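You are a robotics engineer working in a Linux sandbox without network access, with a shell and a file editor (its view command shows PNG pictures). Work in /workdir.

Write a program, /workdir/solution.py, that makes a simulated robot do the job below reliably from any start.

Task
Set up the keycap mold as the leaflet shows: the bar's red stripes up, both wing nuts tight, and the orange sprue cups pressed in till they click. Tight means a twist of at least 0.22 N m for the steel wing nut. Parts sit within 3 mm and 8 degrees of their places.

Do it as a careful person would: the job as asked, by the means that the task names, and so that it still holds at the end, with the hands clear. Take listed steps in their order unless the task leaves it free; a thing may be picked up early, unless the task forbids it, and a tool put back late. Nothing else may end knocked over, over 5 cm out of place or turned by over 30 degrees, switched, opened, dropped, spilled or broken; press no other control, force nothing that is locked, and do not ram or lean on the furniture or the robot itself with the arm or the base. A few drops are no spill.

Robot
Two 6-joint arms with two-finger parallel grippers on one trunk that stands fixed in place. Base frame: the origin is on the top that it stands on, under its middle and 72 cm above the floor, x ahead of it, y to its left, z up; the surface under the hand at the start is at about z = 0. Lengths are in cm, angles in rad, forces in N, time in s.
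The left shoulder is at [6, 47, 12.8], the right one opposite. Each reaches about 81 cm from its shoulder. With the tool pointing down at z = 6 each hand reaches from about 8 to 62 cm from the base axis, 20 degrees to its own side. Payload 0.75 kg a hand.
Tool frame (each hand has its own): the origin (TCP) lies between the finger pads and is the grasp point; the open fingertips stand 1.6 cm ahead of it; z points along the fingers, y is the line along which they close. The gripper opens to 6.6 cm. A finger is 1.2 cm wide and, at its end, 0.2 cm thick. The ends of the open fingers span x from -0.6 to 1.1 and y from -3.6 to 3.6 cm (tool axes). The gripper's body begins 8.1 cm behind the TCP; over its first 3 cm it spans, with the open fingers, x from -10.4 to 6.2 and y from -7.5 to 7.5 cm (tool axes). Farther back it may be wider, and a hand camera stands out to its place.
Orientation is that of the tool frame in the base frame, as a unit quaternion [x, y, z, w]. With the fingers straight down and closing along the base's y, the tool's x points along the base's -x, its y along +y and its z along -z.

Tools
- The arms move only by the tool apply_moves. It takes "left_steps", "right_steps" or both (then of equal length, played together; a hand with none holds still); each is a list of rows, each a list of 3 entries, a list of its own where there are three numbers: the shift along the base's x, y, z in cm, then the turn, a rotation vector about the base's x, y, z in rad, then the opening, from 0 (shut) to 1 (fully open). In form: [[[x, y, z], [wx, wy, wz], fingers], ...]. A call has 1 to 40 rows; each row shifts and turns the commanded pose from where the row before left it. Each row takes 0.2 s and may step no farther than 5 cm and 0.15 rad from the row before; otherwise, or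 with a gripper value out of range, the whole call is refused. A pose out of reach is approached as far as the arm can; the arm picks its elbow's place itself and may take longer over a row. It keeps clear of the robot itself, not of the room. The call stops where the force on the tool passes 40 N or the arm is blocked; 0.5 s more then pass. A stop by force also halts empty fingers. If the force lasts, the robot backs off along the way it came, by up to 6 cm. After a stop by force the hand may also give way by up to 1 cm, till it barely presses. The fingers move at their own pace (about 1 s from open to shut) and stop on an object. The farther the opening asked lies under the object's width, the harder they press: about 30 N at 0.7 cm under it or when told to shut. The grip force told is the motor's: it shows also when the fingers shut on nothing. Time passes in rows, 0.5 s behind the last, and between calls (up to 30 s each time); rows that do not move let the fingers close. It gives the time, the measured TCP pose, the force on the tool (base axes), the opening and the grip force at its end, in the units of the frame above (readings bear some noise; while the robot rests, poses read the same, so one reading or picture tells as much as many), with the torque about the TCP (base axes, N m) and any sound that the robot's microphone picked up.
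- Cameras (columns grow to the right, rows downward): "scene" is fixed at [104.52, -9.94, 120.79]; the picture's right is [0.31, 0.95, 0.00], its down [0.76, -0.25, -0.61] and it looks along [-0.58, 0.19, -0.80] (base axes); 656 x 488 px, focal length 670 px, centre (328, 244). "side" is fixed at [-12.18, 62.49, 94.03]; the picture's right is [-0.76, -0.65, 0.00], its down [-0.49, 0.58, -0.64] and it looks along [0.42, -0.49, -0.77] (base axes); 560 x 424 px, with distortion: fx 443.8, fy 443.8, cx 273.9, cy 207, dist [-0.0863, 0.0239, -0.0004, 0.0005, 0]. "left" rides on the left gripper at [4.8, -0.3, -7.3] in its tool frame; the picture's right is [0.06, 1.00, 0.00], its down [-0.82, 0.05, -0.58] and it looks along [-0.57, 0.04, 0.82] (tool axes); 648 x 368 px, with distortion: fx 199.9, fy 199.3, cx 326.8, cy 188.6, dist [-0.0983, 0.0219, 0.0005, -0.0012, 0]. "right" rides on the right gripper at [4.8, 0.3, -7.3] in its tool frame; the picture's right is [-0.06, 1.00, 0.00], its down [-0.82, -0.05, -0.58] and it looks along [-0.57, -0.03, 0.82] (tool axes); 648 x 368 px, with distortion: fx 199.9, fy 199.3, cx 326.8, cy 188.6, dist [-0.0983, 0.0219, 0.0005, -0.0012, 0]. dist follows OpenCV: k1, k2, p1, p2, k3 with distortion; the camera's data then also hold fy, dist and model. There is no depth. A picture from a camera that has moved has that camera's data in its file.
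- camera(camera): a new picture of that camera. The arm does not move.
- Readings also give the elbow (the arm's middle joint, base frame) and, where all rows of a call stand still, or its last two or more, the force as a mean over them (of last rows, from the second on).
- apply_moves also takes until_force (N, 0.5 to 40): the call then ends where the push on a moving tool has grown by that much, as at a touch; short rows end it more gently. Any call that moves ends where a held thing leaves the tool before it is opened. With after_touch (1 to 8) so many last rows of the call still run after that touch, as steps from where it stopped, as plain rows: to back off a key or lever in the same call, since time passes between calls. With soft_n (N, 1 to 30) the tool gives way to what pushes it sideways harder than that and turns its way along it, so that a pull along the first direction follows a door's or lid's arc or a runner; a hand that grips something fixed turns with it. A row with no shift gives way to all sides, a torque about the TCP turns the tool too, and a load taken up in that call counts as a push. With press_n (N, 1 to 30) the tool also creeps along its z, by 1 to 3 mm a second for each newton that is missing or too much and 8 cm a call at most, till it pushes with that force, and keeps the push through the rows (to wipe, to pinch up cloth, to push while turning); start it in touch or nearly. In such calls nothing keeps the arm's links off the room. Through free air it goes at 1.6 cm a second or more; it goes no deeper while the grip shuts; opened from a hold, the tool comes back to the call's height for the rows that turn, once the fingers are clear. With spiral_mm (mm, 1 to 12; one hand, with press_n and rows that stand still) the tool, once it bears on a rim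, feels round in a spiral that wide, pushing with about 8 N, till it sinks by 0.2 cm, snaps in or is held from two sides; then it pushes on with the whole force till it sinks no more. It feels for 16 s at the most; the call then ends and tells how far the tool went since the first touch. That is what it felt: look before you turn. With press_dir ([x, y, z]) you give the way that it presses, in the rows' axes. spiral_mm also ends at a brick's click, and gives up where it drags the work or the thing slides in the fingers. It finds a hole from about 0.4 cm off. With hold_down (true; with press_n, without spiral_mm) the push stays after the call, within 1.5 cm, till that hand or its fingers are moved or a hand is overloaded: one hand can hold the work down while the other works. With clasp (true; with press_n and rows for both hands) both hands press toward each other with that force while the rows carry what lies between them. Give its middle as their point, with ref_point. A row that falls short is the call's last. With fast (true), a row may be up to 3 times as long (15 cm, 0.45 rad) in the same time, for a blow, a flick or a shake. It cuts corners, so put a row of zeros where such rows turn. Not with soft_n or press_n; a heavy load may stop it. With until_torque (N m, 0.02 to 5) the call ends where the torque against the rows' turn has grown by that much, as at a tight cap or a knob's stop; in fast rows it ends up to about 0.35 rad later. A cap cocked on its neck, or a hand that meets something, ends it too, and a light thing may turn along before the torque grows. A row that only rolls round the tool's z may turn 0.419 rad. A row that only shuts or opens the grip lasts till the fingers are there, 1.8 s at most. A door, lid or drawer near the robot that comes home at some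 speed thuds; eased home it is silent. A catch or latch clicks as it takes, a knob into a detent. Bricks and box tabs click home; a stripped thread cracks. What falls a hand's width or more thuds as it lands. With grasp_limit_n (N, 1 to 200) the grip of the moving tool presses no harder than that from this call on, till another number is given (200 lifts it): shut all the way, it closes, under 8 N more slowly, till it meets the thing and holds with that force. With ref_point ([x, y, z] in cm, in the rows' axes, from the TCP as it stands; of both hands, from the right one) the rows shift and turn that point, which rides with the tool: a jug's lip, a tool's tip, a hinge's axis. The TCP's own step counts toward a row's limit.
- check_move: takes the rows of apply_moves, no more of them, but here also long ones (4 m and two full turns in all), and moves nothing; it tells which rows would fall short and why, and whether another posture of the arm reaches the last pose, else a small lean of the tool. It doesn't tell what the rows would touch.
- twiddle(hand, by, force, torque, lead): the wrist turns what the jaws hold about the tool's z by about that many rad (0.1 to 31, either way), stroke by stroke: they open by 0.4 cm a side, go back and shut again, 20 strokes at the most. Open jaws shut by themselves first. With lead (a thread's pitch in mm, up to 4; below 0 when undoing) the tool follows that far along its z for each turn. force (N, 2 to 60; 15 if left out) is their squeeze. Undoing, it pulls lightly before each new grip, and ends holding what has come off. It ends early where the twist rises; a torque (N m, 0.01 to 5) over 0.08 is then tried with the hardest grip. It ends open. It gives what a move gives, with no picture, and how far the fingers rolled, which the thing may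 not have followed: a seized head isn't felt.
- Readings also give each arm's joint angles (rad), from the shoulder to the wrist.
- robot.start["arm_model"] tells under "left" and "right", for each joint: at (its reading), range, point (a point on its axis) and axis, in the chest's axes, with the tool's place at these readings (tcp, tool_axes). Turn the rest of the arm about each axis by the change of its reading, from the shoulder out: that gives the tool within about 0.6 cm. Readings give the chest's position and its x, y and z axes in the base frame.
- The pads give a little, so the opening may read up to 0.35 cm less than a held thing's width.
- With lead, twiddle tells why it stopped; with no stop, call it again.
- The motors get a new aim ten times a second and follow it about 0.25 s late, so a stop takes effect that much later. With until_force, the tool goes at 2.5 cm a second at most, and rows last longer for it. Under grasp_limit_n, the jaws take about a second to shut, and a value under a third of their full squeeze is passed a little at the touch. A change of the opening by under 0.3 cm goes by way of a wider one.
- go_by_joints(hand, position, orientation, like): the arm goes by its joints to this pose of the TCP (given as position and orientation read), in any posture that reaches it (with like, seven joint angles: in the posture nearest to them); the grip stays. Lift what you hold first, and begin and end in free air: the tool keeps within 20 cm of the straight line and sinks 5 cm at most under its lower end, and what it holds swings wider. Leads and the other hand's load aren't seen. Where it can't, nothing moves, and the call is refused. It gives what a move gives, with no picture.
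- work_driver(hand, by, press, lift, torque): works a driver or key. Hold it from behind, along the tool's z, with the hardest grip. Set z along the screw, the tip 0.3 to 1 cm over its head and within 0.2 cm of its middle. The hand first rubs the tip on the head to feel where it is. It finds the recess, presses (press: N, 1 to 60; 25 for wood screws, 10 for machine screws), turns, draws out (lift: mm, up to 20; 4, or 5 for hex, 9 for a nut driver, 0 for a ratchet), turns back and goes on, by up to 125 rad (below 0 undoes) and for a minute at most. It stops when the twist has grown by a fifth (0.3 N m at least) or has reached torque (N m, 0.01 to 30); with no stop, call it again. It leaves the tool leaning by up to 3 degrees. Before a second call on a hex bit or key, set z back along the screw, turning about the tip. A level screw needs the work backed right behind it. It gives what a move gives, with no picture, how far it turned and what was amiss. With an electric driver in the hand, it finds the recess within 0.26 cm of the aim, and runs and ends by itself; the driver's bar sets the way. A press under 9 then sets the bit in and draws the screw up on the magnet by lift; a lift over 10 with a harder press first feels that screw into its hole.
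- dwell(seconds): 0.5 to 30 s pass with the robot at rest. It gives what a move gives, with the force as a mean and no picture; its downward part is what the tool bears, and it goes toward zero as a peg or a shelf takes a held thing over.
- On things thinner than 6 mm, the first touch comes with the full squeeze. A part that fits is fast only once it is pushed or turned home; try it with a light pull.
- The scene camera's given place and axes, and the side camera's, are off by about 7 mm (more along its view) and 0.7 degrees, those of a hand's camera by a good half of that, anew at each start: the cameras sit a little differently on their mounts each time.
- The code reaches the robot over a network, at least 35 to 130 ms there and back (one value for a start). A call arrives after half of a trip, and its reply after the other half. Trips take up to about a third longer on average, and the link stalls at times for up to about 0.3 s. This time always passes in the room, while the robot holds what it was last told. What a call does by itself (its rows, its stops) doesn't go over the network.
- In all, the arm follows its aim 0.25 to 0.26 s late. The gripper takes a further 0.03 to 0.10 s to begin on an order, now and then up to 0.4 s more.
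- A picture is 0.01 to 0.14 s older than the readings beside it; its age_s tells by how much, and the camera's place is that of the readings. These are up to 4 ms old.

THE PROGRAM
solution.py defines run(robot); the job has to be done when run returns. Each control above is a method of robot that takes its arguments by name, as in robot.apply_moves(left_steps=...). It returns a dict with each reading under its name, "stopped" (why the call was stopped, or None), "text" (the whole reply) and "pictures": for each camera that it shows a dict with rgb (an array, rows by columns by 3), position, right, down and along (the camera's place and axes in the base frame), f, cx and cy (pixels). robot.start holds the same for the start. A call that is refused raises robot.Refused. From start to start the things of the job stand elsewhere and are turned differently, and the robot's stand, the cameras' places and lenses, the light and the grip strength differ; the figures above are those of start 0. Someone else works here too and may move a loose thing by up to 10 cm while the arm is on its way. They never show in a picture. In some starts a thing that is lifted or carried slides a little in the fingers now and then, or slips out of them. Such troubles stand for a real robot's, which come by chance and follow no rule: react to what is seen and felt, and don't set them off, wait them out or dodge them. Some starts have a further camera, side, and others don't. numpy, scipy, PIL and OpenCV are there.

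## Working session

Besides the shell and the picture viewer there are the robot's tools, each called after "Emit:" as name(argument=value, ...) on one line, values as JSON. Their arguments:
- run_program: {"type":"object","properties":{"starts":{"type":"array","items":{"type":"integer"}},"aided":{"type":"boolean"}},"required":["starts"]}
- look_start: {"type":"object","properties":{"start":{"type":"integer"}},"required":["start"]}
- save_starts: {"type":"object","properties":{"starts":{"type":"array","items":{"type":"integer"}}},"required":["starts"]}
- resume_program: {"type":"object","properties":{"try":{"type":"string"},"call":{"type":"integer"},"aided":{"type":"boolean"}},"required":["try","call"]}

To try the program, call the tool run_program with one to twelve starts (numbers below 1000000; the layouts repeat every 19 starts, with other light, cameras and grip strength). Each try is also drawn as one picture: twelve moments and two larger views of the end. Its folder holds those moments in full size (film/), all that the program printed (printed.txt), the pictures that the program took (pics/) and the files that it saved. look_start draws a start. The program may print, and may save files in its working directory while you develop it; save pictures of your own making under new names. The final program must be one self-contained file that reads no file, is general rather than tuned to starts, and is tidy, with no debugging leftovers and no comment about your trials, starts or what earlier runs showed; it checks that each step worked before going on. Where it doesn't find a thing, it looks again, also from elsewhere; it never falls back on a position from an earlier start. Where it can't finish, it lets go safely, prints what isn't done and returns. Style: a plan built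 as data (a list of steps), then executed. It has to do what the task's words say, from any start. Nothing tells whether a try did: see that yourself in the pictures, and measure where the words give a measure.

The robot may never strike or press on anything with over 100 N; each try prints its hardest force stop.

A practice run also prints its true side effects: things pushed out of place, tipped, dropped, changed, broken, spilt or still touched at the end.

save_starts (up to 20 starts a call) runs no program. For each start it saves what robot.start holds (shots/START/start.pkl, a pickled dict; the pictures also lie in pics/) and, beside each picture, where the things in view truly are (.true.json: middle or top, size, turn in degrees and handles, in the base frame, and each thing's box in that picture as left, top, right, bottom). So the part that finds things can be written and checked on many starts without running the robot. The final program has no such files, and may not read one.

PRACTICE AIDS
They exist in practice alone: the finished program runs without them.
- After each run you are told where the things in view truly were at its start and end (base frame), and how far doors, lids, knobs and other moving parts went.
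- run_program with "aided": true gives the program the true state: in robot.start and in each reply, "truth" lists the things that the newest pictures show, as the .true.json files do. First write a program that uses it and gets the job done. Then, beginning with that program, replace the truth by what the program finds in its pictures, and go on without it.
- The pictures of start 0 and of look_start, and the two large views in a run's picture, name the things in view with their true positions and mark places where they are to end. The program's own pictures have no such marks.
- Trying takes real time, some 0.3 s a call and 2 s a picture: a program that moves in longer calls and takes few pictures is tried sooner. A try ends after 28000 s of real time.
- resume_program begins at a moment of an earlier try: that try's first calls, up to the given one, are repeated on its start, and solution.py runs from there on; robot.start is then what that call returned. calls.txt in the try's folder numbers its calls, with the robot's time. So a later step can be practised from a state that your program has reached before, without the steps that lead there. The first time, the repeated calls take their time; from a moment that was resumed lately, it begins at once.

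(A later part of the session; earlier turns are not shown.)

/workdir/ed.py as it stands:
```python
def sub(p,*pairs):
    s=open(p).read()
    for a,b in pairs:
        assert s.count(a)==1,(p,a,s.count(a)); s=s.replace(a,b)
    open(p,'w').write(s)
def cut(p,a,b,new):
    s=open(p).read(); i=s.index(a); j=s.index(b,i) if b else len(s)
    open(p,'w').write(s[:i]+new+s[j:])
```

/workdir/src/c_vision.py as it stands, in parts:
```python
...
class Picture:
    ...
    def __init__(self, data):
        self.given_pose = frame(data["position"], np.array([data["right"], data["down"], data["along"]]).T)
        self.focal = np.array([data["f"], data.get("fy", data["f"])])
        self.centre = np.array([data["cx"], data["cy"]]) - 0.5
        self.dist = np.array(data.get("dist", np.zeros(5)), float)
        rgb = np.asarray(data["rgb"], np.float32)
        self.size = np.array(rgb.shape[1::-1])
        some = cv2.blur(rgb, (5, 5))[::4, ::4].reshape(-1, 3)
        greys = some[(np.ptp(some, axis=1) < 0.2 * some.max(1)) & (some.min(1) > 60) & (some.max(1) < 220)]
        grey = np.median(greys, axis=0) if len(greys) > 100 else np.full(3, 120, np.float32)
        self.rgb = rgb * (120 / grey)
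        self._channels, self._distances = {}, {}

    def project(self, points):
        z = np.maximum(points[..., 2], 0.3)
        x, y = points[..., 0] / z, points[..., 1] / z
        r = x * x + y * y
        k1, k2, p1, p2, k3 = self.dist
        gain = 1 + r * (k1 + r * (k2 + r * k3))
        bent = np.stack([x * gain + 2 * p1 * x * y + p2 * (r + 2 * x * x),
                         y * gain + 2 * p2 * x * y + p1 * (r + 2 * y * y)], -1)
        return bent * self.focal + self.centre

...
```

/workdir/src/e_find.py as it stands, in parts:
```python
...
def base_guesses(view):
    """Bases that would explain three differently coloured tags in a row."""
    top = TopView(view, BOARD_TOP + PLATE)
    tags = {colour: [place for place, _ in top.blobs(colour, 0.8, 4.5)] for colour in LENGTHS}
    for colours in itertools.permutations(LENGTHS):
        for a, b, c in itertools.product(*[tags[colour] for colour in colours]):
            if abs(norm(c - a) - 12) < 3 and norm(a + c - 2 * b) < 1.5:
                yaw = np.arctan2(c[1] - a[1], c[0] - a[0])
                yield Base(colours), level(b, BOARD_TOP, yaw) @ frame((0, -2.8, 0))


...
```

```bash
cd /workdir && cat t6.py; echo ------; cat n5.py; echo ------; cat n6.py; echo -----; cat rep.py; echo -----; cat vw.py; echo ----; cat ed.py; cat tro.sh; cat tq.py; cat tr.py; ls; nproc
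```

```text
import pickle,time,sys,json
exec(''.join(open(f'src/{n}.py').read() for n in ['a_geometry','b_kit','c_vision','d_world','e_find']))
np.set_printoptions(precision=2,suppress=True,linewidth=200)
rp=lambda r,h:frame(r[h+'_position'],Rotation.from_quat(r[h+'_orientation']).as_matrix())
TR=[('base',None,27.2,1.5,90),('bar',Bar(),18.7,1.5,90),('pink',Block('pink'),22.2,20.5,-86),('teal',Block('teal'),26.2,29,-89),('yel',Block('yellow'),30.2,22.5,-87),('cs',Core('pink'),29.7,-25.5,-93),('cl',Core('teal'),21.7,-18.5,-89),('cm',Core('yellow'),29.2,-17.5,-91),('n',Nut(),38.2,24.5,0),('n',Nut(),38.2,31.5,0),('c',Cup(),38.2,-22.5,0),('c',Cup(),38.2,-27.8,0),('c',Cup(),38.2,-33.1,0)]
for s in range(20):
    st=pickle.load(open(f'shots/{s}/start.pkl','rb'));t=time.time()
    w=World();V=[]
    for h in ['left','right']:
        a=Chain(w,h,st);c=Body(w,h);w.members+=[a,c]
        v=View(st['pictures'][h],c);c.put(a,inv(rp(st,h))@v.given_pose,[.3,.3,.45,.005,.005,.005]);V.append(v)
    for n,sh,*_ in TR: w.add_thing(n,sh)
    o=[]
    for v in V: assert w.observe(v,v.camera.parent)
    b=w.things[0];G=[]
    for v in V:
        if find_base(v,b): G=[v]+[u for u in V if u is not v and w.observe(u,b,.75)];break
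    for p,tr in zip(w.things,TR):
        if p is not b: any(find_part(v,p) for v in G)
        if not p.known: o.append(p.name+' --');continue
        T=level((27.2,1.5),.9,np.pi/2)@inv(b.pose)@p.pose if p is not b else b.pose
        e=min(norm(T[:2,3]-x[2:4]) for x in TR if x[0]==tr[0]);a=np.degrees(wrap(yaw_of(T)-np.radians(tr[4]),getattr(p.shape,'period',2*np.pi)))
        o.append('%s %.1f/%.0f'%(p.name,e,a))
    print(s,len(G),'%.1fs'%(time.time()-t),' | '.join(o))
------
from rep import *; from vw import *
m=module('old/s009.py'); from sol import *
np.set_printoptions(precision=3,suppress=True,linewidth=200)
ims=[]
for s in (8,9,7):
    r=Replay(f'runs/009_start{s}'); j=Job(r); arm=j.arms[0]
    for i,l in enumerate(j.lookouts(arm)[:4 if s!=7 else 1]):
        j.travel(arm,l,6.6); v=arm.look(); f=j.world.fit(v,arm)
        bs=[]
        for sh,p in base_guesses(v):
            j.base.shape=sh; j.base.put(None,p,(1.5,1.5,.01,.001,.001,.08)); g=j.world.fit(v,j.base); bs.append((round(g.support,2),g.count,round(g.surprise,1))); j.base.local=None
        print(s,i,'fingers %.2f %.1f'%(f.support,f.surprise),log_twist(inv(f.guess)@f.pose),arm.shape.gap,np.array(bs))
        if i==0:
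            im=zoom(np.clip(255*(v.rgb/255)**.6,0,255).astype('uint8'),130,110,530,300,3).copy()
            for P,c in((f.guess,(255,0,0)),(f.pose,(0,255,0))):
                for p in v.project(transform(P,v.edges(arm,P)[1][:,:3])): cv2.circle(im,tuple((((p-(130,110)+.5)*3-.5)*16).round().astype(int)),24,c,-1,cv2.LINE_AA,4)
            ims.append(im)
sheet(ims[:2],1,'v/a.png')
------
from rep import *; from vw import *
m=module('old/s009.py'); from sol import *
np.set_printoptions(precision=2,suppress=True,linewidth=200)
ims=[]
for s in (8,9,7):
    r=Replay(f'runs/009_start{s}'); j=Job(r); arm=j.arms[0]
    j.travel(arm,j.lookouts(arm)[0],6.6); v=arm.look(); j.world.observe(v,arm)
    t=TopView(v,2.1)
    print(s,{c:[p for p,_ in t.blobs(c,.1,4.5) if abs(p[0]-25)<5 and abs(p[1])<12] for c in LENGTHS})
    ims+=[zoom(np.clip(v.rgb,0,255).astype('uint8'),130,40,400,150,2),zoom((np.dstack([t.mask(c) for c in LENGTHS])*255).astype('uint8'),200,70,380,140,3)]
    for c,(h,l,sat) in t.HUES.items():
        k=(abs(wrap(t.hue-h,360))<35)&(t.saturation>.1)&(abs(t.places[...,0]-24.5)<2.5)&(abs(t.places[...,1]-1)<11)&t.valid
        if c in LENGTHS: print('  ',c,k.sum(),np.median(wrap(t.hue[k]-h,360)),np.percentile(t.saturation[k],[50,90]))
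sheet(ims,2,'v/a.png')
-----
"""Replays a run offline with given source; hook(job, arm, n) is called before each look."""
import pickle, json, glob, cv2, numpy as np, types, sys, io, contextlib
class End(Exception): pass
class Replay:
    Refused=RuntimeError
    def __init__(s, run):
        s.log=pickle.load(open(run+'/dev.pkl','rb'))[0]; s.n=0
        s.files=iter([f for f in sorted(glob.glob(run+'/pics/*.png'),key=lambda f:int(f.split('/')[-1].split('_')[0])) if '/000_' not in f])
        import os
        s.start=pickle.load(open(run+'/start.pkl' if os.path.exists(run+'/start.pkl') else 'shots/%s/start.pkl'%run.split('start')[-1],'rb'))
    def __getattr__(s,name):
        if name.startswith('__'): raise AttributeError(name)
        def call(**k):
            if s.n>=len(s.log): raise End()
            n,kk,r=s.log[s.n]; s.n+=1
            if n!=name: raise End('diverged at %d'%s.n)
            r=dict(r)
            if n=='camera':
                f=next(s.files); d=json.load(open(f[:-3]+'json')); d['rgb']=cv2.imread(f)[:,:,::-1]; r['pictures']={k['camera']:d}; s.file=f
            return r
        return call
def module(path,name='sol'):
    m=sys.modules[name]=types.ModuleType(name); m._truth=lambda w:0
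    exec(compile(open(path).read(),path,'exec'),m.__dict__); return m
def picture(f):
    d=json.load(open(f[:-3]+'json')); d['rgb']=cv2.imread(f)[:,:,::-1]; return d
if __name__=='__main__':
    m=module(sys.argv[1])
    for run in sys.argv[2:]:
        r=Replay(run); out={}
        look=m.Arm.look
        def l2(s):
            v=look(s); rb=[a.robot for a in s.world.members if hasattr(a,'robot')]
            for a in s.world.members:
                if hasattr(a,'robot'): a.robot=None
            out[r.n]=(r.file,pickle.dumps((s.world,s)))
            for a in s.world.members:
                if hasattr(a,'robot'): a.robot=r
            return v
        m.Arm.look=l2
        try:
            with contextlib.redirect_stdout(io.StringIO()): m.run(r)
        except Exception as e: print(run,repr(e),r.n)
        m.Arm.look=look
        pickle.dump(out,open(run+'/looks.pkl','wb'))
-----
import cv2,numpy as np,pickle
def sheet(ims,cols,out,labels=None):
    ims=[np.ascontiguousarray(i) for i in ims]
    H=max(i.shape[0] for i in ims);W=max(i.shape[1] for i in ims)
    ims=[cv2.copyMakeBorder(i,0,H-i.shape[0],0,W-i.shape[1],cv2.BORDER_CONSTANT) for i in ims]
    if labels:
        for i,l in zip(ims,labels):
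            cv2.putText(i,str(l),(4,16),0,0.55,(0,0,0),3);cv2.putText(i,str(l),(4,16),0,0.55,(255,255,0),1)
    while len(ims)%cols: ims.append(ims[0]*0)
    cv2.imwrite(out,np.vstack([np.hstack(ims[i*cols:i*cols+cols]) for i in range(len(ims)//cols)])[:,:,::-1])
def zoom(im,x0,y0,x1,y1,k): return cv2.resize(im[y0:y1,x0:x1],None,fx=k,fy=k,interpolation=cv2.INTER_CUBIC)
----
def sub(p,*pairs):
    s=open(p).read()
    for a,b in pairs:
        assert s.count(a)==1,(p,a,s.count(a)); s=s.replace(a,b)
    open(p,'w').write(s)
def cut(p,a,b,new):
    s=open(p).read(); i=s.index(a); j=s.index(b,i) if b else len(s)
    open(p,'w').write(s[:i]+new+s[j:])
for d in runs/$1_start*; do echo "## $d: $(grep -h 'TROUBLE\|LOST\|heard\|Error\|Trouble:' $d/printed.txt | sed 's/; the commanded pose.*//; s/TROUBLE //; s/   >> //; s/ apply_moves {.heard.://; s/<run_path>.//' | cut -c1-170 | uniq -c | sed 's/^ *1 //; s/^ *//' | tr '\n' '|')"; done
import pickle,sys,numpy as np,re
for run in sys.argv[1:]:
    L=pickle.load(open('runs/'+run+'/dev.pkl','rb'))[0]; out=[]; last=None
    for i,(n,k,r) in enumerate(L):
        for h,sg in(('left',1),('right',-1)):
            rows=k.get(h+'_steps')
            if not rows or r[h+'_grip_force']<5 and not r.get('stopped'): continue
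            if any(np.any(x[0]) for x in rows) or not abs(rows[0][1][2])>.01: continue
            t=[t for t in r.get('truth',[]) if 'nut' in t['name'] and sg*(t['centre'][1]-1.5)>0]
            if t and t[0]['centre'][2]>7.15: continue
            if h!=last: out.append('\n  '+h[0].upper()+'(%d N)'%r[h+'_grip_force']); last=h
            out.append('%s:%d%s%s'%(int(t[0]['yaw']) if t else '?',100*r[h+'_moment'][2],'' if r[h+'_grip_width']>3.45 else '/%.2f'%r[h+'_grip_width'],'!' if r.get('stopped') else ''))
    print(run,' '.join(out))
import pickle,sys
L,F=pickle.load(open(sys.argv[1]+'/dev.pkl','rb'))
last=None
for i,(n,k,r) in enumerate(L):
    if i+1<int(sys.argv[3]) or (len(sys.argv)>4 and i+1>int(sys.argv[4])): continue
    t=[{a:b for a,b in t.items() if a not in('size','name')} for t in r.get('truth') or [] if any(w in t['name'] for w in sys.argv[2].split(','))]
    if t and t!=last: print(i+1,n,' | '.join(' '.join(str(v) for v in e.values()) for e in t))
    last=t or last
__pycache__
ba.pkl
ba.py
bf.py
cmdan.py
dev.py
ed.py
exp.py
fol.py
fr.pkl
kin.py
mk.sh
n1.py
n2.py
n3.py
n4.py
n5.py
n6.py
n7.py
old
pics
rep.py
runs
shots
solution.py
src
start0
t1.py
t2.py
t3.py
t4.py
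t5.py
t6.py
t7.py
t8.py
t9.py
tb.py
tq.py
tr.py
trk.py
tro.sh
v
vis.py
vw.py
2
```

```bash
cd /workdir && ls runs; sh tro.sh 009; grep -n "stroke\|turn \|== STEP" runs/009_start7/printed.txt | cut -c1-220 | sed -n 1,120p
```

```text
002_start3
003_start0
003_start1
003_start4
004_start0
004_start1
004_start2
004_start4
005_start0
005_start1
005_start2
005_start3
005_start4
005_start5
006_start0
007_start0
008_start0
008_start1
008_start3
008_start4
008_start5
008_start6
009_start1
009_start10
009_start3
009_start5
009_start6
009_start7
009_start8
009_start9
## runs/009_start1: stopped in row 1 (left hand): the held thing left the tool|3 the wing nut 2 is not where it was|Trouble: gave up|
## runs/009_start10: 4 the wing nut 2 is not where it was|Trouble: gave up|
## runs/009_start3: the wing nut 2 is not where it was|447 'snap'}|478 'snap'}|496 'snap'}|
## runs/009_start5: the yellow block is not where it was|stopped in row 1 (left hand): the held thing left the tool|3 the wing nut 2 is not where it was|Trouble: gave up|
## runs/009_start6: 456 'snap'}|476 'snap'}|495 'snap'}|
## runs/009_start7: 435 'snap'}|461 'snap'}|488 'snap'}|
## runs/009_start8: Trouble: the left hand's camera does not find the clamp base|
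## runs/009_start9: Trouble: the left hand's camera does not find the clamp base|
5:== STEP seat the teal block call 12
24:== STEP seat the yellow block call 32
37:== STEP seat the pink block call 47
58:== STEP seat the core for the pink block call 69
75:== STEP seat the core for the teal block call 88
92:== STEP seat the core for the yellow block call 106
105:== STEP seat the clamp bar call 120
126:== STEP seat the wing nut 1 call 143
155:== STEP seat the wing nut 2 call 179
174:== STEP run down call 200
178:   stroke 2.27 0.07 3.49 5.74 [([27.2, -9.7, 7.6], 50.0, 0), ([27.2, 12.7, 7.6], -135.0, 0)]
183:   stroke 3.15 0.08 3.49 5.66 [([27.2, -9.7, 7.5], -131.0, 0), ([27.2, 12.7, 7.6], -135.0, 0)]
186:   stroke 3.14 0.07 3.49 5.61 [([27.2, -9.7, 7.5], 49.0, 0), ([27.2, 12.7, 7.6], -135.0, 0)]
189:   stroke 3.14 0.08 3.49 5.55 [([27.2, -9.7, 7.4], -131.0, 0), ([27.2, 12.7, 7.6], -135.0, 0)]
192:   stroke 3.14 0.06 3.49 5.49 [([27.2, -9.7, 7.4], 49.0, 0), ([27.2, 12.7, 7.6], -135.0, 0)]
197:   stroke 3.14 0.06 3.49 5.44 [([27.2, -9.7, 7.3], -131.0, 0), ([27.2, 12.7, 7.6], -135.0, 0)]
202:   stroke 3.13 0.08 3.49 5.38 [([27.2, -9.7, 7.3], 49.0, 0), ([27.2, 12.7, 7.6], -135.0, 0)]
209:   stroke 3.15 0.08 3.49 5.33 [([27.2, -9.7, 7.2], -131.0, 0), ([27.2, 12.7, 7.6], -135.0, 0)]
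216:   stroke 3.14 0.08 3.49 5.27 [([27.2, -9.7, 7.2], 49.0, 0), ([27.2, 12.7, 7.6], -135.0, 0)]
221:   stroke 3.15 0.04 3.49 5.22 [([27.2, -9.7, 7.1], -132.0, 0), ([27.2, 12.7, 7.6], -135.0, 0)]
226:   stroke 3.13 0.06 3.49 5.17 [([27.2, -9.7, 7.1], 48.0, 0), ([27.2, 12.7, 7.6], -135.0, 0)]
229:   stroke 3.14 0.05 3.49 5.12 [([27.2, -9.7, 7.0], -132.0, 0), ([27.2, 12.7, 7.6], -135.0, 0)]
236:   stroke 0.86 0.07 3.49 5.09 [([27.2, -9.7, 7.0], 179.0, 0), ([27.2, 12.7, 7.6], -135.0, 0)]
237:== STEP run down call 291
243:   stroke 2.02 0.05 3.49 5.71 [([27.2, -9.7, 7.0], 178.0, 0), ([27.2, 12.7, 7.6], 110.0, 0)]
246:   stroke 3.13 0.07 3.49 5.66 [([27.2, -9.7, 7.0], 178.0, 0), ([27.2, 12.7, 7.6], -70.0, 0)]
251:   stroke 3.15 0.07 3.49 5.59 [([27.2, -9.7, 7.0], 178.0, 0), ([27.3, 12.7, 7.5], 109.0, 0)]
256:   stroke 3.14 0.1 3.49 5.53 [([27.2, -9.7, 7.0], 178.0, 0), ([27.3, 12.7, 7.5], -71.0, 0)]
259:   stroke 3.15 0.08 3.49 5.48 [([27.2, -9.7, 7.0], 178.0, 0), ([27.3, 12.7, 7.4], 109.0, 0)]
262:   stroke 3.12 0.06 3.49 5.43 [([27.2, -9.7, 7.0], 178.0, 0), ([27.3, 12.7, 7.4], -71.0, 0)]
267:   stroke 3.14 0.08 3.49 5.38 [([27.2, -9.7, 7.0], 178.0, 0), ([27.3, 12.7, 7.3], 109.0, 0)]
270:   stroke 3.14 0.07 3.49 5.33 [([27.2, -9.7, 7.0], 178.0, 0), ([27.3, 12.7, 7.3], -72.0, 0)]
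273:   stroke 3.14 0.09 3.49 5.26 [([27.2, -9.7, 7.0], 178.0, 0), ([27.3, 12.7, 7.2], 109.0, 0)]
276:   stroke 3.13 0.13 3.49 5.22 [([27.2, -9.7, 7.0], 178.0, 0), ([27.3, 12.7, 7.2], -71.0, 0)]
281:   stroke 3.15 0.19 3.49 5.17 [([27.2, -9.7, 7.0], 178.0, 0), ([27.3, 12.7, 7.1], 109.0, 0)]
284:   stroke 3.13 0.28 3.49 5.12 [([27.2, -9.7, 7.0], 178.0, 0), ([27.3, 12.7, 7.1], -70.0, 0)]
290:   stroke 0.16 -0.27 3.49 5.14 [([27.2, -9.7, 7.0], 178.0, 0), ([27.3, 12.7, 7.1], -79.0, 0)]
291:== STEP tighten call 372
297:   turn 0.18 0.28 3.49 -0.019 [([27.2, -9.7, 7.0], 178.0, 0), ([27.3, 12.7, 7.1], -89.0, 0)] [([27.3, 1.5, 5.7], -90.0, 0)] [([27.2, 1.5, 4.3], -90.0, 0)]
298:   turn 0.27 0.24 3.49 -0.014 [([27.2, -9.7, 7.0], 178.0, 0), ([27.3, 12.7, 7.1], -94.0, 0)] [([27.3, 1.5, 5.7], -90.0, 0)] [([27.2, 1.5, 4.3], -90.0, 0)]
299:   turn 0.34 0.33 3.49 -0.018 [([27.2, -9.7, 7.0], 178.0, 0), ([27.3, 12.7, 7.1], -98.0, 0)] [([27.3, 1.5, 5.7], -90.0, 0)] [([27.2, 1.5, 4.3], -90.0, 0)]
300:   turn 0.42 0.33 3.49 -0.019 [([27.2, -9.7, 7.0], 178.0, 0), ([27.3, 12.7, 7.1], -102.0, 0)] [([27.3, 1.5, 5.7], -90.0, 0)] [([27.2, 1.5, 4.3], -90.0, 0)]
301:   turn 0.50 0.35 3.49 -0.015 [([27.2, -9.7, 7.0], 178.0, 0), ([27.3, 12.7, 7.1], -107.0, 0)] [([27.3, 1.5, 5.7], -90.0, 0)] [([27.2, 1.5, 4.3], -90.0, 0)]
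302:   turn 0.58 0.29 3.49 -0.020 [([27.2, -9.7, 7.0], 178.0, 0), ([27.3, 12.7, 7.1], -111.0, 0)] [([27.3, 1.5, 5.7], -90.0, 0)] [([27.2, 1.5, 4.3], -90.0, 0)]
303:   turn 0.67 0.35 3.49 -0.013 [([27.2, -9.7, 7.0], 178.0, 0), ([27.3, 12.7, 7.1], -116.0, 0)] [([27.3, 1.5, 5.7], -90.0, 0)] [([27.2, 1.5, 4.3], -90.0, 0)]
304:   turn 0.75 0.27 3.49 -0.013 [([27.2, -9.7, 7.0], 178.0, 0), ([27.3, 12.7, 7.1], -121.0, 0)] [([27.3, 1.5, 5.7], -90.0, 0)] [([27.2, 1.5, 4.3], -90.0, 0)]
305:   turn 0.82 0.31 3.49 -0.021 [([27.2, -9.7, 7.0], 178.0, 0), ([27.3, 12.7, 7.1], -125.0, 0)] [([27.3, 1.5, 5.7], -90.0, 0)] [([27.2, 1.5, 4.3], -90.0, 0)]
306:   turn 0.91 0.37 3.49 -0.013 [([27.2, -9.7, 7.0], 178.0, 0), ([27.3, 12.7, 7.1], -130.0, 0)] [([27.3, 1.5, 5.7], -90.0, 0)] [([27.2, 1.5, 4.3], -90.0, 0)]
307:== STEP tighten call 391
313:   turn 0.18 0.35 3.46 0.018 [([27.2, -9.7, 7.0], 178.0, 0), ([27.3, 12.7, 7.1], -130.0, 0)] [([27.3, 1.5, 5.7], -90.0, 0)] [([27.2, 1.5, 4.3], -90.0, 0)]
314:   turn 0.26 0.22 3.39 0.016 [([27.2, -9.7, 7.0], 178.0, 0), ([27.3, 12.7, 7.1], -130.0, 0)] [([27.3, 1.5, 5.7], -90.0, 0)] [([27.2, 1.5, 4.3], -90.0, 0)]
315:   turn 0.35 0.22 3.33 0.014 [([27.2, -9.7, 7.0], 178.0, 0), ([27.3, 12.7, 7.1], -130.0, 0)] [([27.3, 1.5, 5.7], -90.0, 0)] [([27.2, 1.5, 4.3], -90.0, 0)]
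316:   turn 0.42 0.14 3.26 0.019 [([27.1, -9.7, 7.0], 178.0, 0), ([27.3, 12.7, 7.1], -130.0, 0)] [([27.2, 1.4, 5.7], -91.0, 0)] [([27.2, 1.5, 4.3], -91.0, 0)]
317:   turn 0.52 -0.52 3.04 -0.003 [([27.0, -9.7, 7.0], 178.0, 0), ([27.3, 12.7, 7.1], -130.0, 0)] [([27.2, 1.4, 5.7], -91.0, 0)] [([27.2, 1.5, 4.3], -91.0, 0)]
318:== STEP tighten call 406
322:   turn 0.18 0.5 3.49 -0.023 [([27.0, -9.7, 7.0], 178.0, 0), ([27.3, 12.7, 7.1], -135.0, 0)] [([27.2, 1.4, 5.7], -91.0, 0)] [([27.2, 1.5, 4.3], -91.0, 0)]
323:== STEP seat the sprue cup 3 call 415
345:== STEP seat the sprue cup 2 call 438
371:== STEP seat the sprue cup 1 call 464
```

```bash
cd /workdir && cat n7.py; python3 tq.py 009_start1 009_start3 009_start5 009_start6 009_start7 009_start10
```

```text
from rep import *; from vw import *
import glob
np.set_printoptions(precision=2,suppress=True,linewidth=200)
def old(rgb):
    some = cv2.blur(rgb, (5, 5))[::4, ::4].reshape(-1, 3)
    return np.median(some[(np.ptp(some, axis=1) < 0.2 * some.max(1)) & (some.min(1) > 60) & (some.max(1) < 220)],0)
def new(rgb):
    some = cv2.blur(rgb, (5, 5))[::4, ::4].reshape(-1, 3)
    dark=some[np.argsort(some.sum(1))[:len(some)//4]].mean(0)
    b=some/dark
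    k=(np.ptp(b,axis=1)<.13*b.max(1))&(b.min(1)>1.6)&(some.max(1)<220)
    return dark,np.median(some[k],0),k.mean()
for run in ['009_start8','009_start9','009_start7','009_start10','009_start1','009_start3','008_start4']:
    fs=sorted(glob.glob(f'runs/{run}/pics/*left.png')); fs=fs[::max(1,len(fs)//14)]
    R=[(old(x),*new(x)) for x in (cv2.imread(f)[:,:,::-1].astype('f') for f in fs)]
    o=run
    for i,n in enumerate(('old','dark','new')):
        a=np.array([r[i] for r in R]); c=a[:,[0,2]]/a[:,1:2]
        o+=' | %s %s±%s L%d-%d'%(n,c.mean(0),c.std(0),a[:,1].min(),a[:,1].max())
    print(o,'%.2f'%min(r[3] for r in R))
sheet([cv2.resize(cv2.imread(f'shots/{s}/pics/000_left.png')[:,:,::-1],None,fx=.5,fy=.5,interpolation=cv2.INTER_AREA) for s in range(100,120)],5,'v/a.png')
009_start1 
  R(33 N) -131:5 49:7 -131:8 178:9 
  L(33 N) 108:11 -72:17 -136:4! -136:34 -136:28/3.43 -136:15/3.35 -136:7/3.28 -126:-3/2.18!
009_start3 
  R(23 N) -131:6 49:9 -131:9 -179:9 
  L(24 N) 109:19 -61:-25! -71:30 -76:28 -80:26 -84:27 -89:27 -93:28 -97:28 -102:31 -106:28 -110:28 -115:28 -119:35 -123:31 -127:28 -131:36 -135:28 -136:27 -136:17/3.45 -135:8/3.38 -132:-7/2.65 
  R(24 N) -179:23 -179:20/3.43 -179:13/3.40 -179:-17/2.83 
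  L(24 N) -136:26 -136:19 -136:13/3.43 -132:-9/2.71
009_start5 
  R(33 N) -133:7 47:6 -135:6 -180:6 
  L(33 N) 104:20 -73:-24! -83:17 -87:30 -92:28 -96:30 -100:30 -105:30 -109:27 -114:26 -118:31 -123:30 -127:31 -131:34 -136:30 -137:47 
  R(32 N) -180:28 -180:13/3.40 180:22/3.17 
  L(32 N) -137:34 -137:27/3.43 -137:-1/3.37
009_start6 
  R(32 N) -132:5 48:6 -132:6 176:9 
  L(33 N) 112:22 -44:-21! -54:26 -58:30 -63:28 -67:31 -72:28 -76:34 -81:28 -85:33 -90:33 -94:31 -99:34 -103:35 -108:37 
  R(32 N) 176:35 176:31/3.39 176:24/3.31 176:13/3.24 176:-13/2.57 
  L(32 N) -118:33 -122:36 -127:39
009_start7 
  R(30 N) -132:4 48:6 -132:5 179:7 
  L(31 N) 109:19 -70:28 -79:-27! -89:28 -94:24 -98:33 -102:33 -107:35 -111:28 -116:35 -121:27 -125:31 -130:37 
  R(31 N) 178:35 178:22/3.39 178:22/3.33 178:14/3.26 178:-52/3.04 
  L(31 N) -135:50
009_start10 
  R(32 N) -135:6 45:0 -135:6 178:8 
  L(33 N) 106:17 -60:-25! -70:30 -75:24 -79:26 -84:24 -88:31 -92:28 -97:32 -102:31 -106:28 -110:36 -115:33 -120:28 -124:35 -129:32 -133:27 -137:33 -137:36 -137:36/3.44 -137:15/3.42 -136:9/3.32 
  R(33 N) 178:37
```

```bash
cd /workdir && python3 tq.py 006_start0 007_start0 008_start0 008_start1 008_start3 008_start4 008_start5 008_start6; for r in 009_start7 009_start6 009_start3; do grep -n "stroke" runs/$r/printed.txt | sed -n '1p;14p' | cut -c1-200; done; tail -c 1500 runs/009_start7/printed.txt | tr -s ' '; ls runs/009_start7 | grep -v "ov_\|job_"
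```

```text
006_start0 
007_start0 
  L(29 N) -129:6 52:7 -128:6 53:7
008_start0 
  L(29 N) -135:5 -145:5 -157:7 -168:7 -180:4 168:10 157:5 145:9 134:6 122:7 111:4 100:10 89:11 77:5 66:3 54:9 43:6 32:8 20:8 9:11 -3:6 -14:8 -26:7 -37:5 -49:8 -60:11 -72:10 -83:8 -94:6 -106:8 -117:4 -128:7 -140:5 -151:8 -163:6 -174:3 174:9 163:7 151:5 140:9 129:5 117:10 105:5 94:8 83:7 72:6 60:4 49:5 38:7 26:5 14:8 3:7 -9:7 -20:6 -31:7 -43:11 -54:8 -66:10 -77:8 -89:10 -100:6 -111:9 -122:8 -134:7 -145:11 -157:9 -168:6 -180:9 169:5 157:7 146:5 135:12 129:9 118:6 107:6 95:11 84:8 73:7 61:6 50:5 38:4 26:10 15:8 4:9 -8:9 -19:7 -31:7 -42:13 -47:7 -58:8 -70:9 -81:6 -93:12 -97:11 -108:6 -120:6 -131:11 -143:7 -154:7 -166:9 -177:6 171:9 160:7 148:6 137:12 133:8 121:5 110:13 105:7 94:10 82:9 71:4 59:6 48:7 36:6 25:4 14:8 2:8 -9:6 -21:9 -32:9
008_start1 
008_start3 
008_start4 
  L(32 N) 50:2 -130:2 -137:5 -148:4 -160:7 -171:6 177:5 166:4 154:7 143:10 131:6 119:4 108:7 97:9 85:7 74:7 63:7 51:8 40:8 28:7 17:8 5:4 -6:6 -17:6 -29:9 -41:6 -52:8 -63:6 -75:7 -87:9 -98:9 -109:6 -120:9 -131:14 -136:13 -141:16 -145:16 -149:19 -154:18 -158:24 -163:31 -167:34
008_start5 
008_start6 
178:   stroke 2.27 0.07 3.49 5.74 [([27.2, -9.7, 7.6], 50.0, 0), ([27.2, 12.7, 7.6], -135.0, 0)]
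243:   stroke 2.02 0.05 3.49 5.71 [([27.2, -9.7, 7.0], 178.0, 0), ([27.2, 12.7, 7.6], 110.0, 0)]
176:   stroke 2.28 0.06 3.47 5.74 [([27.2, 12.7, 7.6], -135.0, 0), ([27.2, -9.7, 7.6], 48.0, 0)]
233:   stroke 1.98 0.05 3.47 5.72 [([27.2, 12.7, 7.6], 111.0, 0), ([27.1, -9.7, 7.0], 176.0, 0)]
180:   stroke 2.28 0.07 3.5 5.74 [([27.2, -9.7, 7.6], 50.0, 0), ([27.2, 12.7, 7.6], -135.0, 0)]
253:   stroke 2.04 0.08 3.5 5.73 [([26.9, -9.7, 7.0], -179.0, 0), ([27.2, 12.7, 7.6], 108.0, 0)]
 real 1549
calls.txt
dev.pkl
film
film.png
pics
printed.txt
solution.py
start.pkl
```

```bash
cd /workdir && python3 - <<'E'
from ed import *
cut('src/c_vision.py','        some = cv2.blur(rgb','        self._channels, self._distances = {}, {}','''        self.rgb = self.balanced(rgb)
''')
sub('src/c_vision.py',('''    def project(self, points):''','''    @staticmethod
    def balanced(rgb):
        """Evens out a hand camera's colour cast, which shows on the dark fingers, and its brightness."""
        some = cv2.blur(rgb, (5, 5))[::4, ::4].reshape(-1, 3)
        cast = some[np.argsort(some.sum(1))[:len(some) // 4]].mean(0) * (0.97, 1, 1.06) + 0.1
        gain = cast.mean() / cast
        some = some * gain
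        greys = some[(np.ptp(some, axis=1) < 0.2 * some.max(1)) & (some.min(1) > 60) & (some.max(1) < 220)]
        return rgb * np.float32(gain * 120 / (np.median(greys) if len(greys) > 100 else 120))

    def project(self, points):'''))
E
cat > n8.py <<'E'
from rep import *
import glob
np.set_printoptions(precision=2,suppress=True,linewidth=200)
exec(''.join(open(f'src/{n}.py').read() for n in ['a_geometry','b_kit','c_vision']))
for run in ['009_start8','009_start9','009_start7','009_start10','009_start1','009_start3','009_start5','009_start6']:
  for h in ('left','right'):
    fs=sorted(glob.glob(f'runs/{run}/pics/*{h}.png'))
    g=np.array([(Picture.balanced(x).sum((0,1))/x.sum((0,1))) for x in (cv2.imread(f)[:,:,::-1].astype('f') for f in fs)])
    c=g[:,[0,2]]/g[:,1:2]
    print(run,h,len(fs),c.min(0),c.max(0),np.percentile(g[:,1],[0,10,50,90,100]))
E
python3 n8.py; sed -i 's/for s in range(20):/for s in list(range(20))+list(range(100,120)):/' t6.py; sed -i 's/top.blobs(colour, 0.8, 4.5)/top.blobs(colour, 0.8, 8)/' src/e_find.py; python3 t6.py | cut -c1-200
```

```text
009_start8 left 8 [0.95 1.  ] [0.97 1.02] [0.92 0.93 0.99 1.05 1.08]
009_start8 right 1 [0.98 1.01] [0.98 1.01] [0.88 0.88 0.88 0.88 0.88]
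009_start9 left 8 [0.94 1.02] [0.96 1.04] [0.86 0.86 0.91 1.03 1.07]
009_start9 right 1 [1.08 0.95] [1.08 0.95] [0.86 0.86 0.86 0.86 0.86]
009_start7 left 78 [1.05 0.9 ] [1.1  0.97] [0.86 0.9  1.   1.11 1.2 ]
009_start7 right 96 [1.01 0.97] [1.06 1.04] [0.9  0.96 1.03 1.1  1.15]
009_start10 left 75 [0.88 1.02] [0.93 1.11] [0.73 0.76 0.81 0.88 0.97]
009_start10 right 59 [0.94 1.02] [0.99 1.1 ] [0.74 0.78 0.81 0.87 0.94]
009_start1 left 77 [0.91 1.01] [0.96 1.08] [0.88 0.92 0.98 1.06 1.15]
009_start1 right 58 [0.89 1.04] [0.93 1.13] [0.83 0.88 0.92 0.98 1.02]
009_start3 left 76 [0.92 1.03] [0.96 1.11] [0.77 0.84 0.89 0.96 1.02]
009_start3 right 98 [0.94 1.02] [0.99 1.09] [0.81 0.84 0.89 0.95 1.04]
009_start5 left 91 [0.97 0.96] [1.01 1.05] [0.77 0.86 0.92 1.02 1.1 ]
009_start5 right 68 [0.94 1.03] [0.97 1.1 ] [0.89 0.94 1.   1.06 1.1 ]
009_start6 left 78 [0.97 0.97] [1.02 1.03] [0.77 0.82 0.89 0.97 1.03]
009_start6 right 101 [0.97 0.99] [1.03 1.05] [0.84 0.9  0.97 1.03 1.07]
0 0 0.2s base -- | bar -- | pink -- | teal -- | yel -- | cs -- | cl -- | cm -- | n -- | n -- | c -- | c -- | c --
1 0 0.2s base -- | bar -- | pink -- | teal -- | yel -- | cs -- | cl -- | cm -- | n -- | n -- | c -- | c -- | c --
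2 2 5.2s base 0.4/-1 | bar 0.1/0 | pink 0.0/1 | teal 0.1/-0 | yel 0.1/0 | cs 0.1/-0 | cl 0.1/-0 | cm 0.1/-0 | n -- | n -- | c 0.0/11 | c 0.0/10 | c --
3 2 4.2s base 0.4/0 | bar -- | pink -- | teal 0.1/-0 | yel -- | cs 0.1/-0 | cl -- | cm 0.1/-0 | n 0.3/-1 | n -- | c 0.4/9 | c 0.3/12 | c 0.1/20
4 0 0.2s base -- | bar -- | pink -- | teal -- | yel -- | cs -- | cl -- | cm -- | n -- | n -- | c -- | c -- | c --
5 2 3.7s base 0.5/0 | bar -- | pink 0.1/-1 | teal 0.1/0 | yel 0.1/-1 | cs 0.1/1 | cl 0.1/-0 | cm 0.0/0 | n 0.3/-2 | n 0.2/-1 | c 0.1/15 | c 0.1/13 | c 0.1/11
6 0 0.2s base -- | bar -- | pink -- | teal -- | yel -- | cs -- | cl -- | cm -- | n -- | n -- | c -- | c -- | c --
7 2 3.7s base 0.4/0 | bar -- | pink 0.0/-1 | teal 0.1/-0 | yel 0.1/-1 | cs 0.1/1 | cl 0.1/-0 | cm 0.0/-0 | n -- | n -- | c 0.0/22 | c 0.0/-22 | c 0.0/-19
8 2 4.5s base 0.3/-1 | bar -- | pink -- | teal 0.0/0 | yel 0.0/-1 | cs 0.1/-0 | cl -- | cm 0.0/-0 | n 0.2/-3 | n 0.2/-2 | c 0.1/16 | c 0.1/15 | c 0.2/11
9 2 4.9s base 0.7/-1 | bar -- | pink -- | teal 0.0/0 | yel 0.2/-0 | cs 0.1/-0 | cl -- | cm 0.1/-0 | n 0.2/-8 | n -- | c 0.2/4 | c 0.1/-19 | c 0.1/22
10 0 0.2s base -- | bar -- | pink -- | teal -- | yel -- | cs -- | cl -- | cm -- | n -- | n -- | c -- | c -- | c --
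11 2 3.9s base 0.3/-0 | bar -- | pink 0.0/-2 | teal 0.0/0 | yel 0.0/-0 | cs 0.1/0 | cl 0.0/-0 | cm 0.1/-0 | n 0.1/-1 | n 0.1/-1 | c 0.0/16 | c 0.0/13 | c 0.1/-16
12 2 4.2s base 0.4/-0 | bar -- | pink -- | teal 0.0/0 | yel 0.0/-1 | cs 0.1/-0 | cl 0.0/-0 | cm 0.1/0 | n 0.2/-1 | n 0.2/-1 | c 0.2/11 | c 0.2/11 | c 0.2/14
13 2 5.3s base 1.2/-4 | bar 0.1/-0 | pink 0.1/-1 | teal 0.1/0 | yel 0.1/1 | cs 0.1/-0 | cl 0.1/-0 | cm 0.1/-1 | n 0.0/-3 | n 0.1/-2 | c 0.1/19 | c 0.1/16 | c 0.1/-9
14 2 4.7s base 0.4/-1 | bar -- | pink 0.1/0 | teal 0.1/0 | yel 0.0/-1 | cs 0.1/0 | cl 0.1/-0 | cm 0.0/-0 | n -- | n -- | c 0.2/16 | c 0.1/-21 | c 0.1/21
15 2 4.0s base 0.6/1 | bar -- | pink -- | teal 0.1/0 | yel 0.1/-0 | cs 0.1/-0 | cl -- | cm 0.1/-0 | n 0.2/-1 | n -- | c 0.1/10 | c 0.0/11 | c 0.3/-7
16 2 3.8s base 0.7/0 | bar -- | pink -- | teal 0.1/0 | yel 0.1/-0 | cs 0.2/1 | cl 0.1/0 | cm 0.1/0 | n 0.2/-2 | n 0.3/-2 | c 0.3/13 | c 0.2/-20 | c 0.1/-1
17 2 6.4s base 0.4/1 | bar -- | pink -- | teal 0.1/-0 | yel 0.1/-0 | cs 0.0/0 | cl -- | cm 0.0/-0 | n 0.3/-3 | n 0.0/35 | c 0.0/15 | c 0.0/11 | c 0.0/15
18 2 4.7s base 0.5/-1 | bar -- | pink -- | teal 0.1/0 | yel 0.1/-0 | cs 0.0/0 | cl -- | cm 0.0/-0 | n 0.2/-2 | n 0.2/-0 | c 0.2/12 | c 0.2/18 | c 0.0/-17
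19 0 0.2s base -- | bar -- | pink -- | teal -- | yel -- | cs -- | cl -- | cm -- | n -- | n -- | c -- | c -- | c --
100 2 5.6s base 0.8/2 | bar 0.0/0 | pink 0.0/-1 | teal 0.1/0 | yel 0.0/-1 | cs 0.1/1 | cl 0.1/-0 | cm 0.1/0 | n 0.3/-3 | n 0.5/-3 | c 0.1/14 | c 0.1/-9 | c --
101 2 4.9s base 0.2/-0 | bar -- | pink -- | teal 0.1/0 | yel 0.1/-1 | cs 0.2/-0 | cl 0.1/-0 | cm 0.0/0 | n 0.4/-1 | n 0.2/-1 | c 0.1/16 | c 0.1/10 | c 0.3/-0
102 0 0.2s base -- | bar -- | pink -- | teal -- | yel -- | cs -- | cl -- | cm -- | n -- | n -- | c -- | c -- | c --
103 2 4.2s base 0.1/-2 | bar -- | pink -- | teal 0.0/0 | yel 0.0/-1 | cs 0.1/0 | cl 0.0/-0 | cm 0.0/0 | n 0.1/-1 | n 0.2/-2 | c 0.1/12 | c 0.1/13 | c 0.1/11
104 0 0.2s base -- | bar -- | pink -- | teal -- | yel -- | cs -- | cl -- | cm -- | n -- | n -- | c -- | c -- | c --
105 0 0.2s base -- | bar -- | pink -- | teal -- | yel -- | cs -- | cl -- | cm -- | n -- | n -- | c -- | c -- | c --
106 0 0.2s base -- | bar -- | pink -- | teal -- | yel -- | cs -- | cl -- | cm -- | n -- | n -- | c -- | c -- | c --
107 2 3.4s base 0.5/-1 | bar -- | pink 0.1/-1 | teal 0.0/-0 | yel 0.0/-1 | cs 0.1/-0 | cl 0.1/-0 | cm 0.1/-0 | n 0.2/-2 | n 0.1/-2 | c 0.1/18 | c 0.1/17 | c 0.1/11
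108 2 4.5s base 1.0/-4 | bar -- | pink 0.0/-2 | teal 0.0/0 | yel 0.1/-0 | cs 0.1/0 | cl 0.1/-0 | cm 0.1/-0 | n 0.0/-3 | n 0.2/-2 | c 0.1/-18 | c 0.1/6 | c 0.1/-19
109 2 4.7s base 0.9/-3 | bar -- | pink 0.1/0 | teal 0.1/-0 | yel 0.0/0 | cs 0.1/-0 | cl 0.0/0 | cm 0.1/-1 | n 0.3/-2 | n 0.2/0 | c 0.1/12 | c 0.1/-12 | c 0.0/11
110 2 3.3s base 0.3/-0 | bar -- | pink 0.1/-0 | teal 0.1/0 | yel 0.1/-0 | cs 0.0/-0 | cl 0.1/-0 | cm 0.0/0 | n 0.3/-2 | n 0.2/-1 | c 0.0/12 | c 0.0/12 | c 0.0/12
111 2 6.4s base 0.5/-0 | bar -- | pink -- | teal 0.2/0 | yel 0.1/-1 | cs 0.2/0 | cl -- | cm 0.1/-0 | n 0.3/-1 | n 0.5/-3 | c 0.4/-7 | c 0.3/11 | c 0.2/15
112 2 5.5s base 0.4/1 | bar -- | pink -- | teal 0.1/-0 | yel 0.1/-1 | cs 0.1/0 | cl 0.0/0 | cm 0.0/0 | n 0.4/-1 | n 0.4/-4 | c 0.1/15 | c 0.0/15 | c 0.2/-0
113 2 5.0s base 0.1/-1 | bar -- | pink -- | teal 0.1/0 | yel 0.1/-0 | cs 0.0/-0 | cl 0.0/-0 | cm 0.0/-0 | n 0.2/-2 | n 0.2/-1 | c 0.1/16 | c 0.1/14 | c 0.2/15
114 2 4.8s base 0.4/3 | bar -- | pink -- | teal 0.2/-0 | yel 0.2/-0 | cs -- | cl -- | cm 0.1/0 | n 0.4/-2 | n -- | c 0.1/18 | c 0.1/12 | c --
115 0 0.2s base -- | bar -- | pink -- | teal -- | yel -- | cs -- | cl -- | cm -- | n -- | n -- | c -- | c -- | c --
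116 2 4.3s base 0.3/-1 | bar -- | pink -- | teal 0.0/0 | yel 0.0/-0 | cs 0.0/0 | cl -- | cm 0.0/-1 | n 0.1/-0 | n -- | c 0.1/14 | c 0.1/14 | c 0.1/14
117 0 0.2s base -- | bar -- | pink -- | teal -- | yel -- | cs -- | cl -- | cm -- | n -- | n -- | c -- | c -- | c --
118 0 0.2s base -- | bar -- | pink -- | teal -- | yel -- | cs -- | cl -- | cm -- | n -- | n -- | c -- | c -- | c --
119 2 2.9s base 0.9/2 | bar -- | pink 0.1/-3 | teal 0.2/-0 | yel 0.1/-0 | cs 0.1/0 | cl 0.1/-0 | cm 0.1/0 | n 0.4/-3 | n -- | c 0.1/-1 | c 0.1/-17 | c --
```

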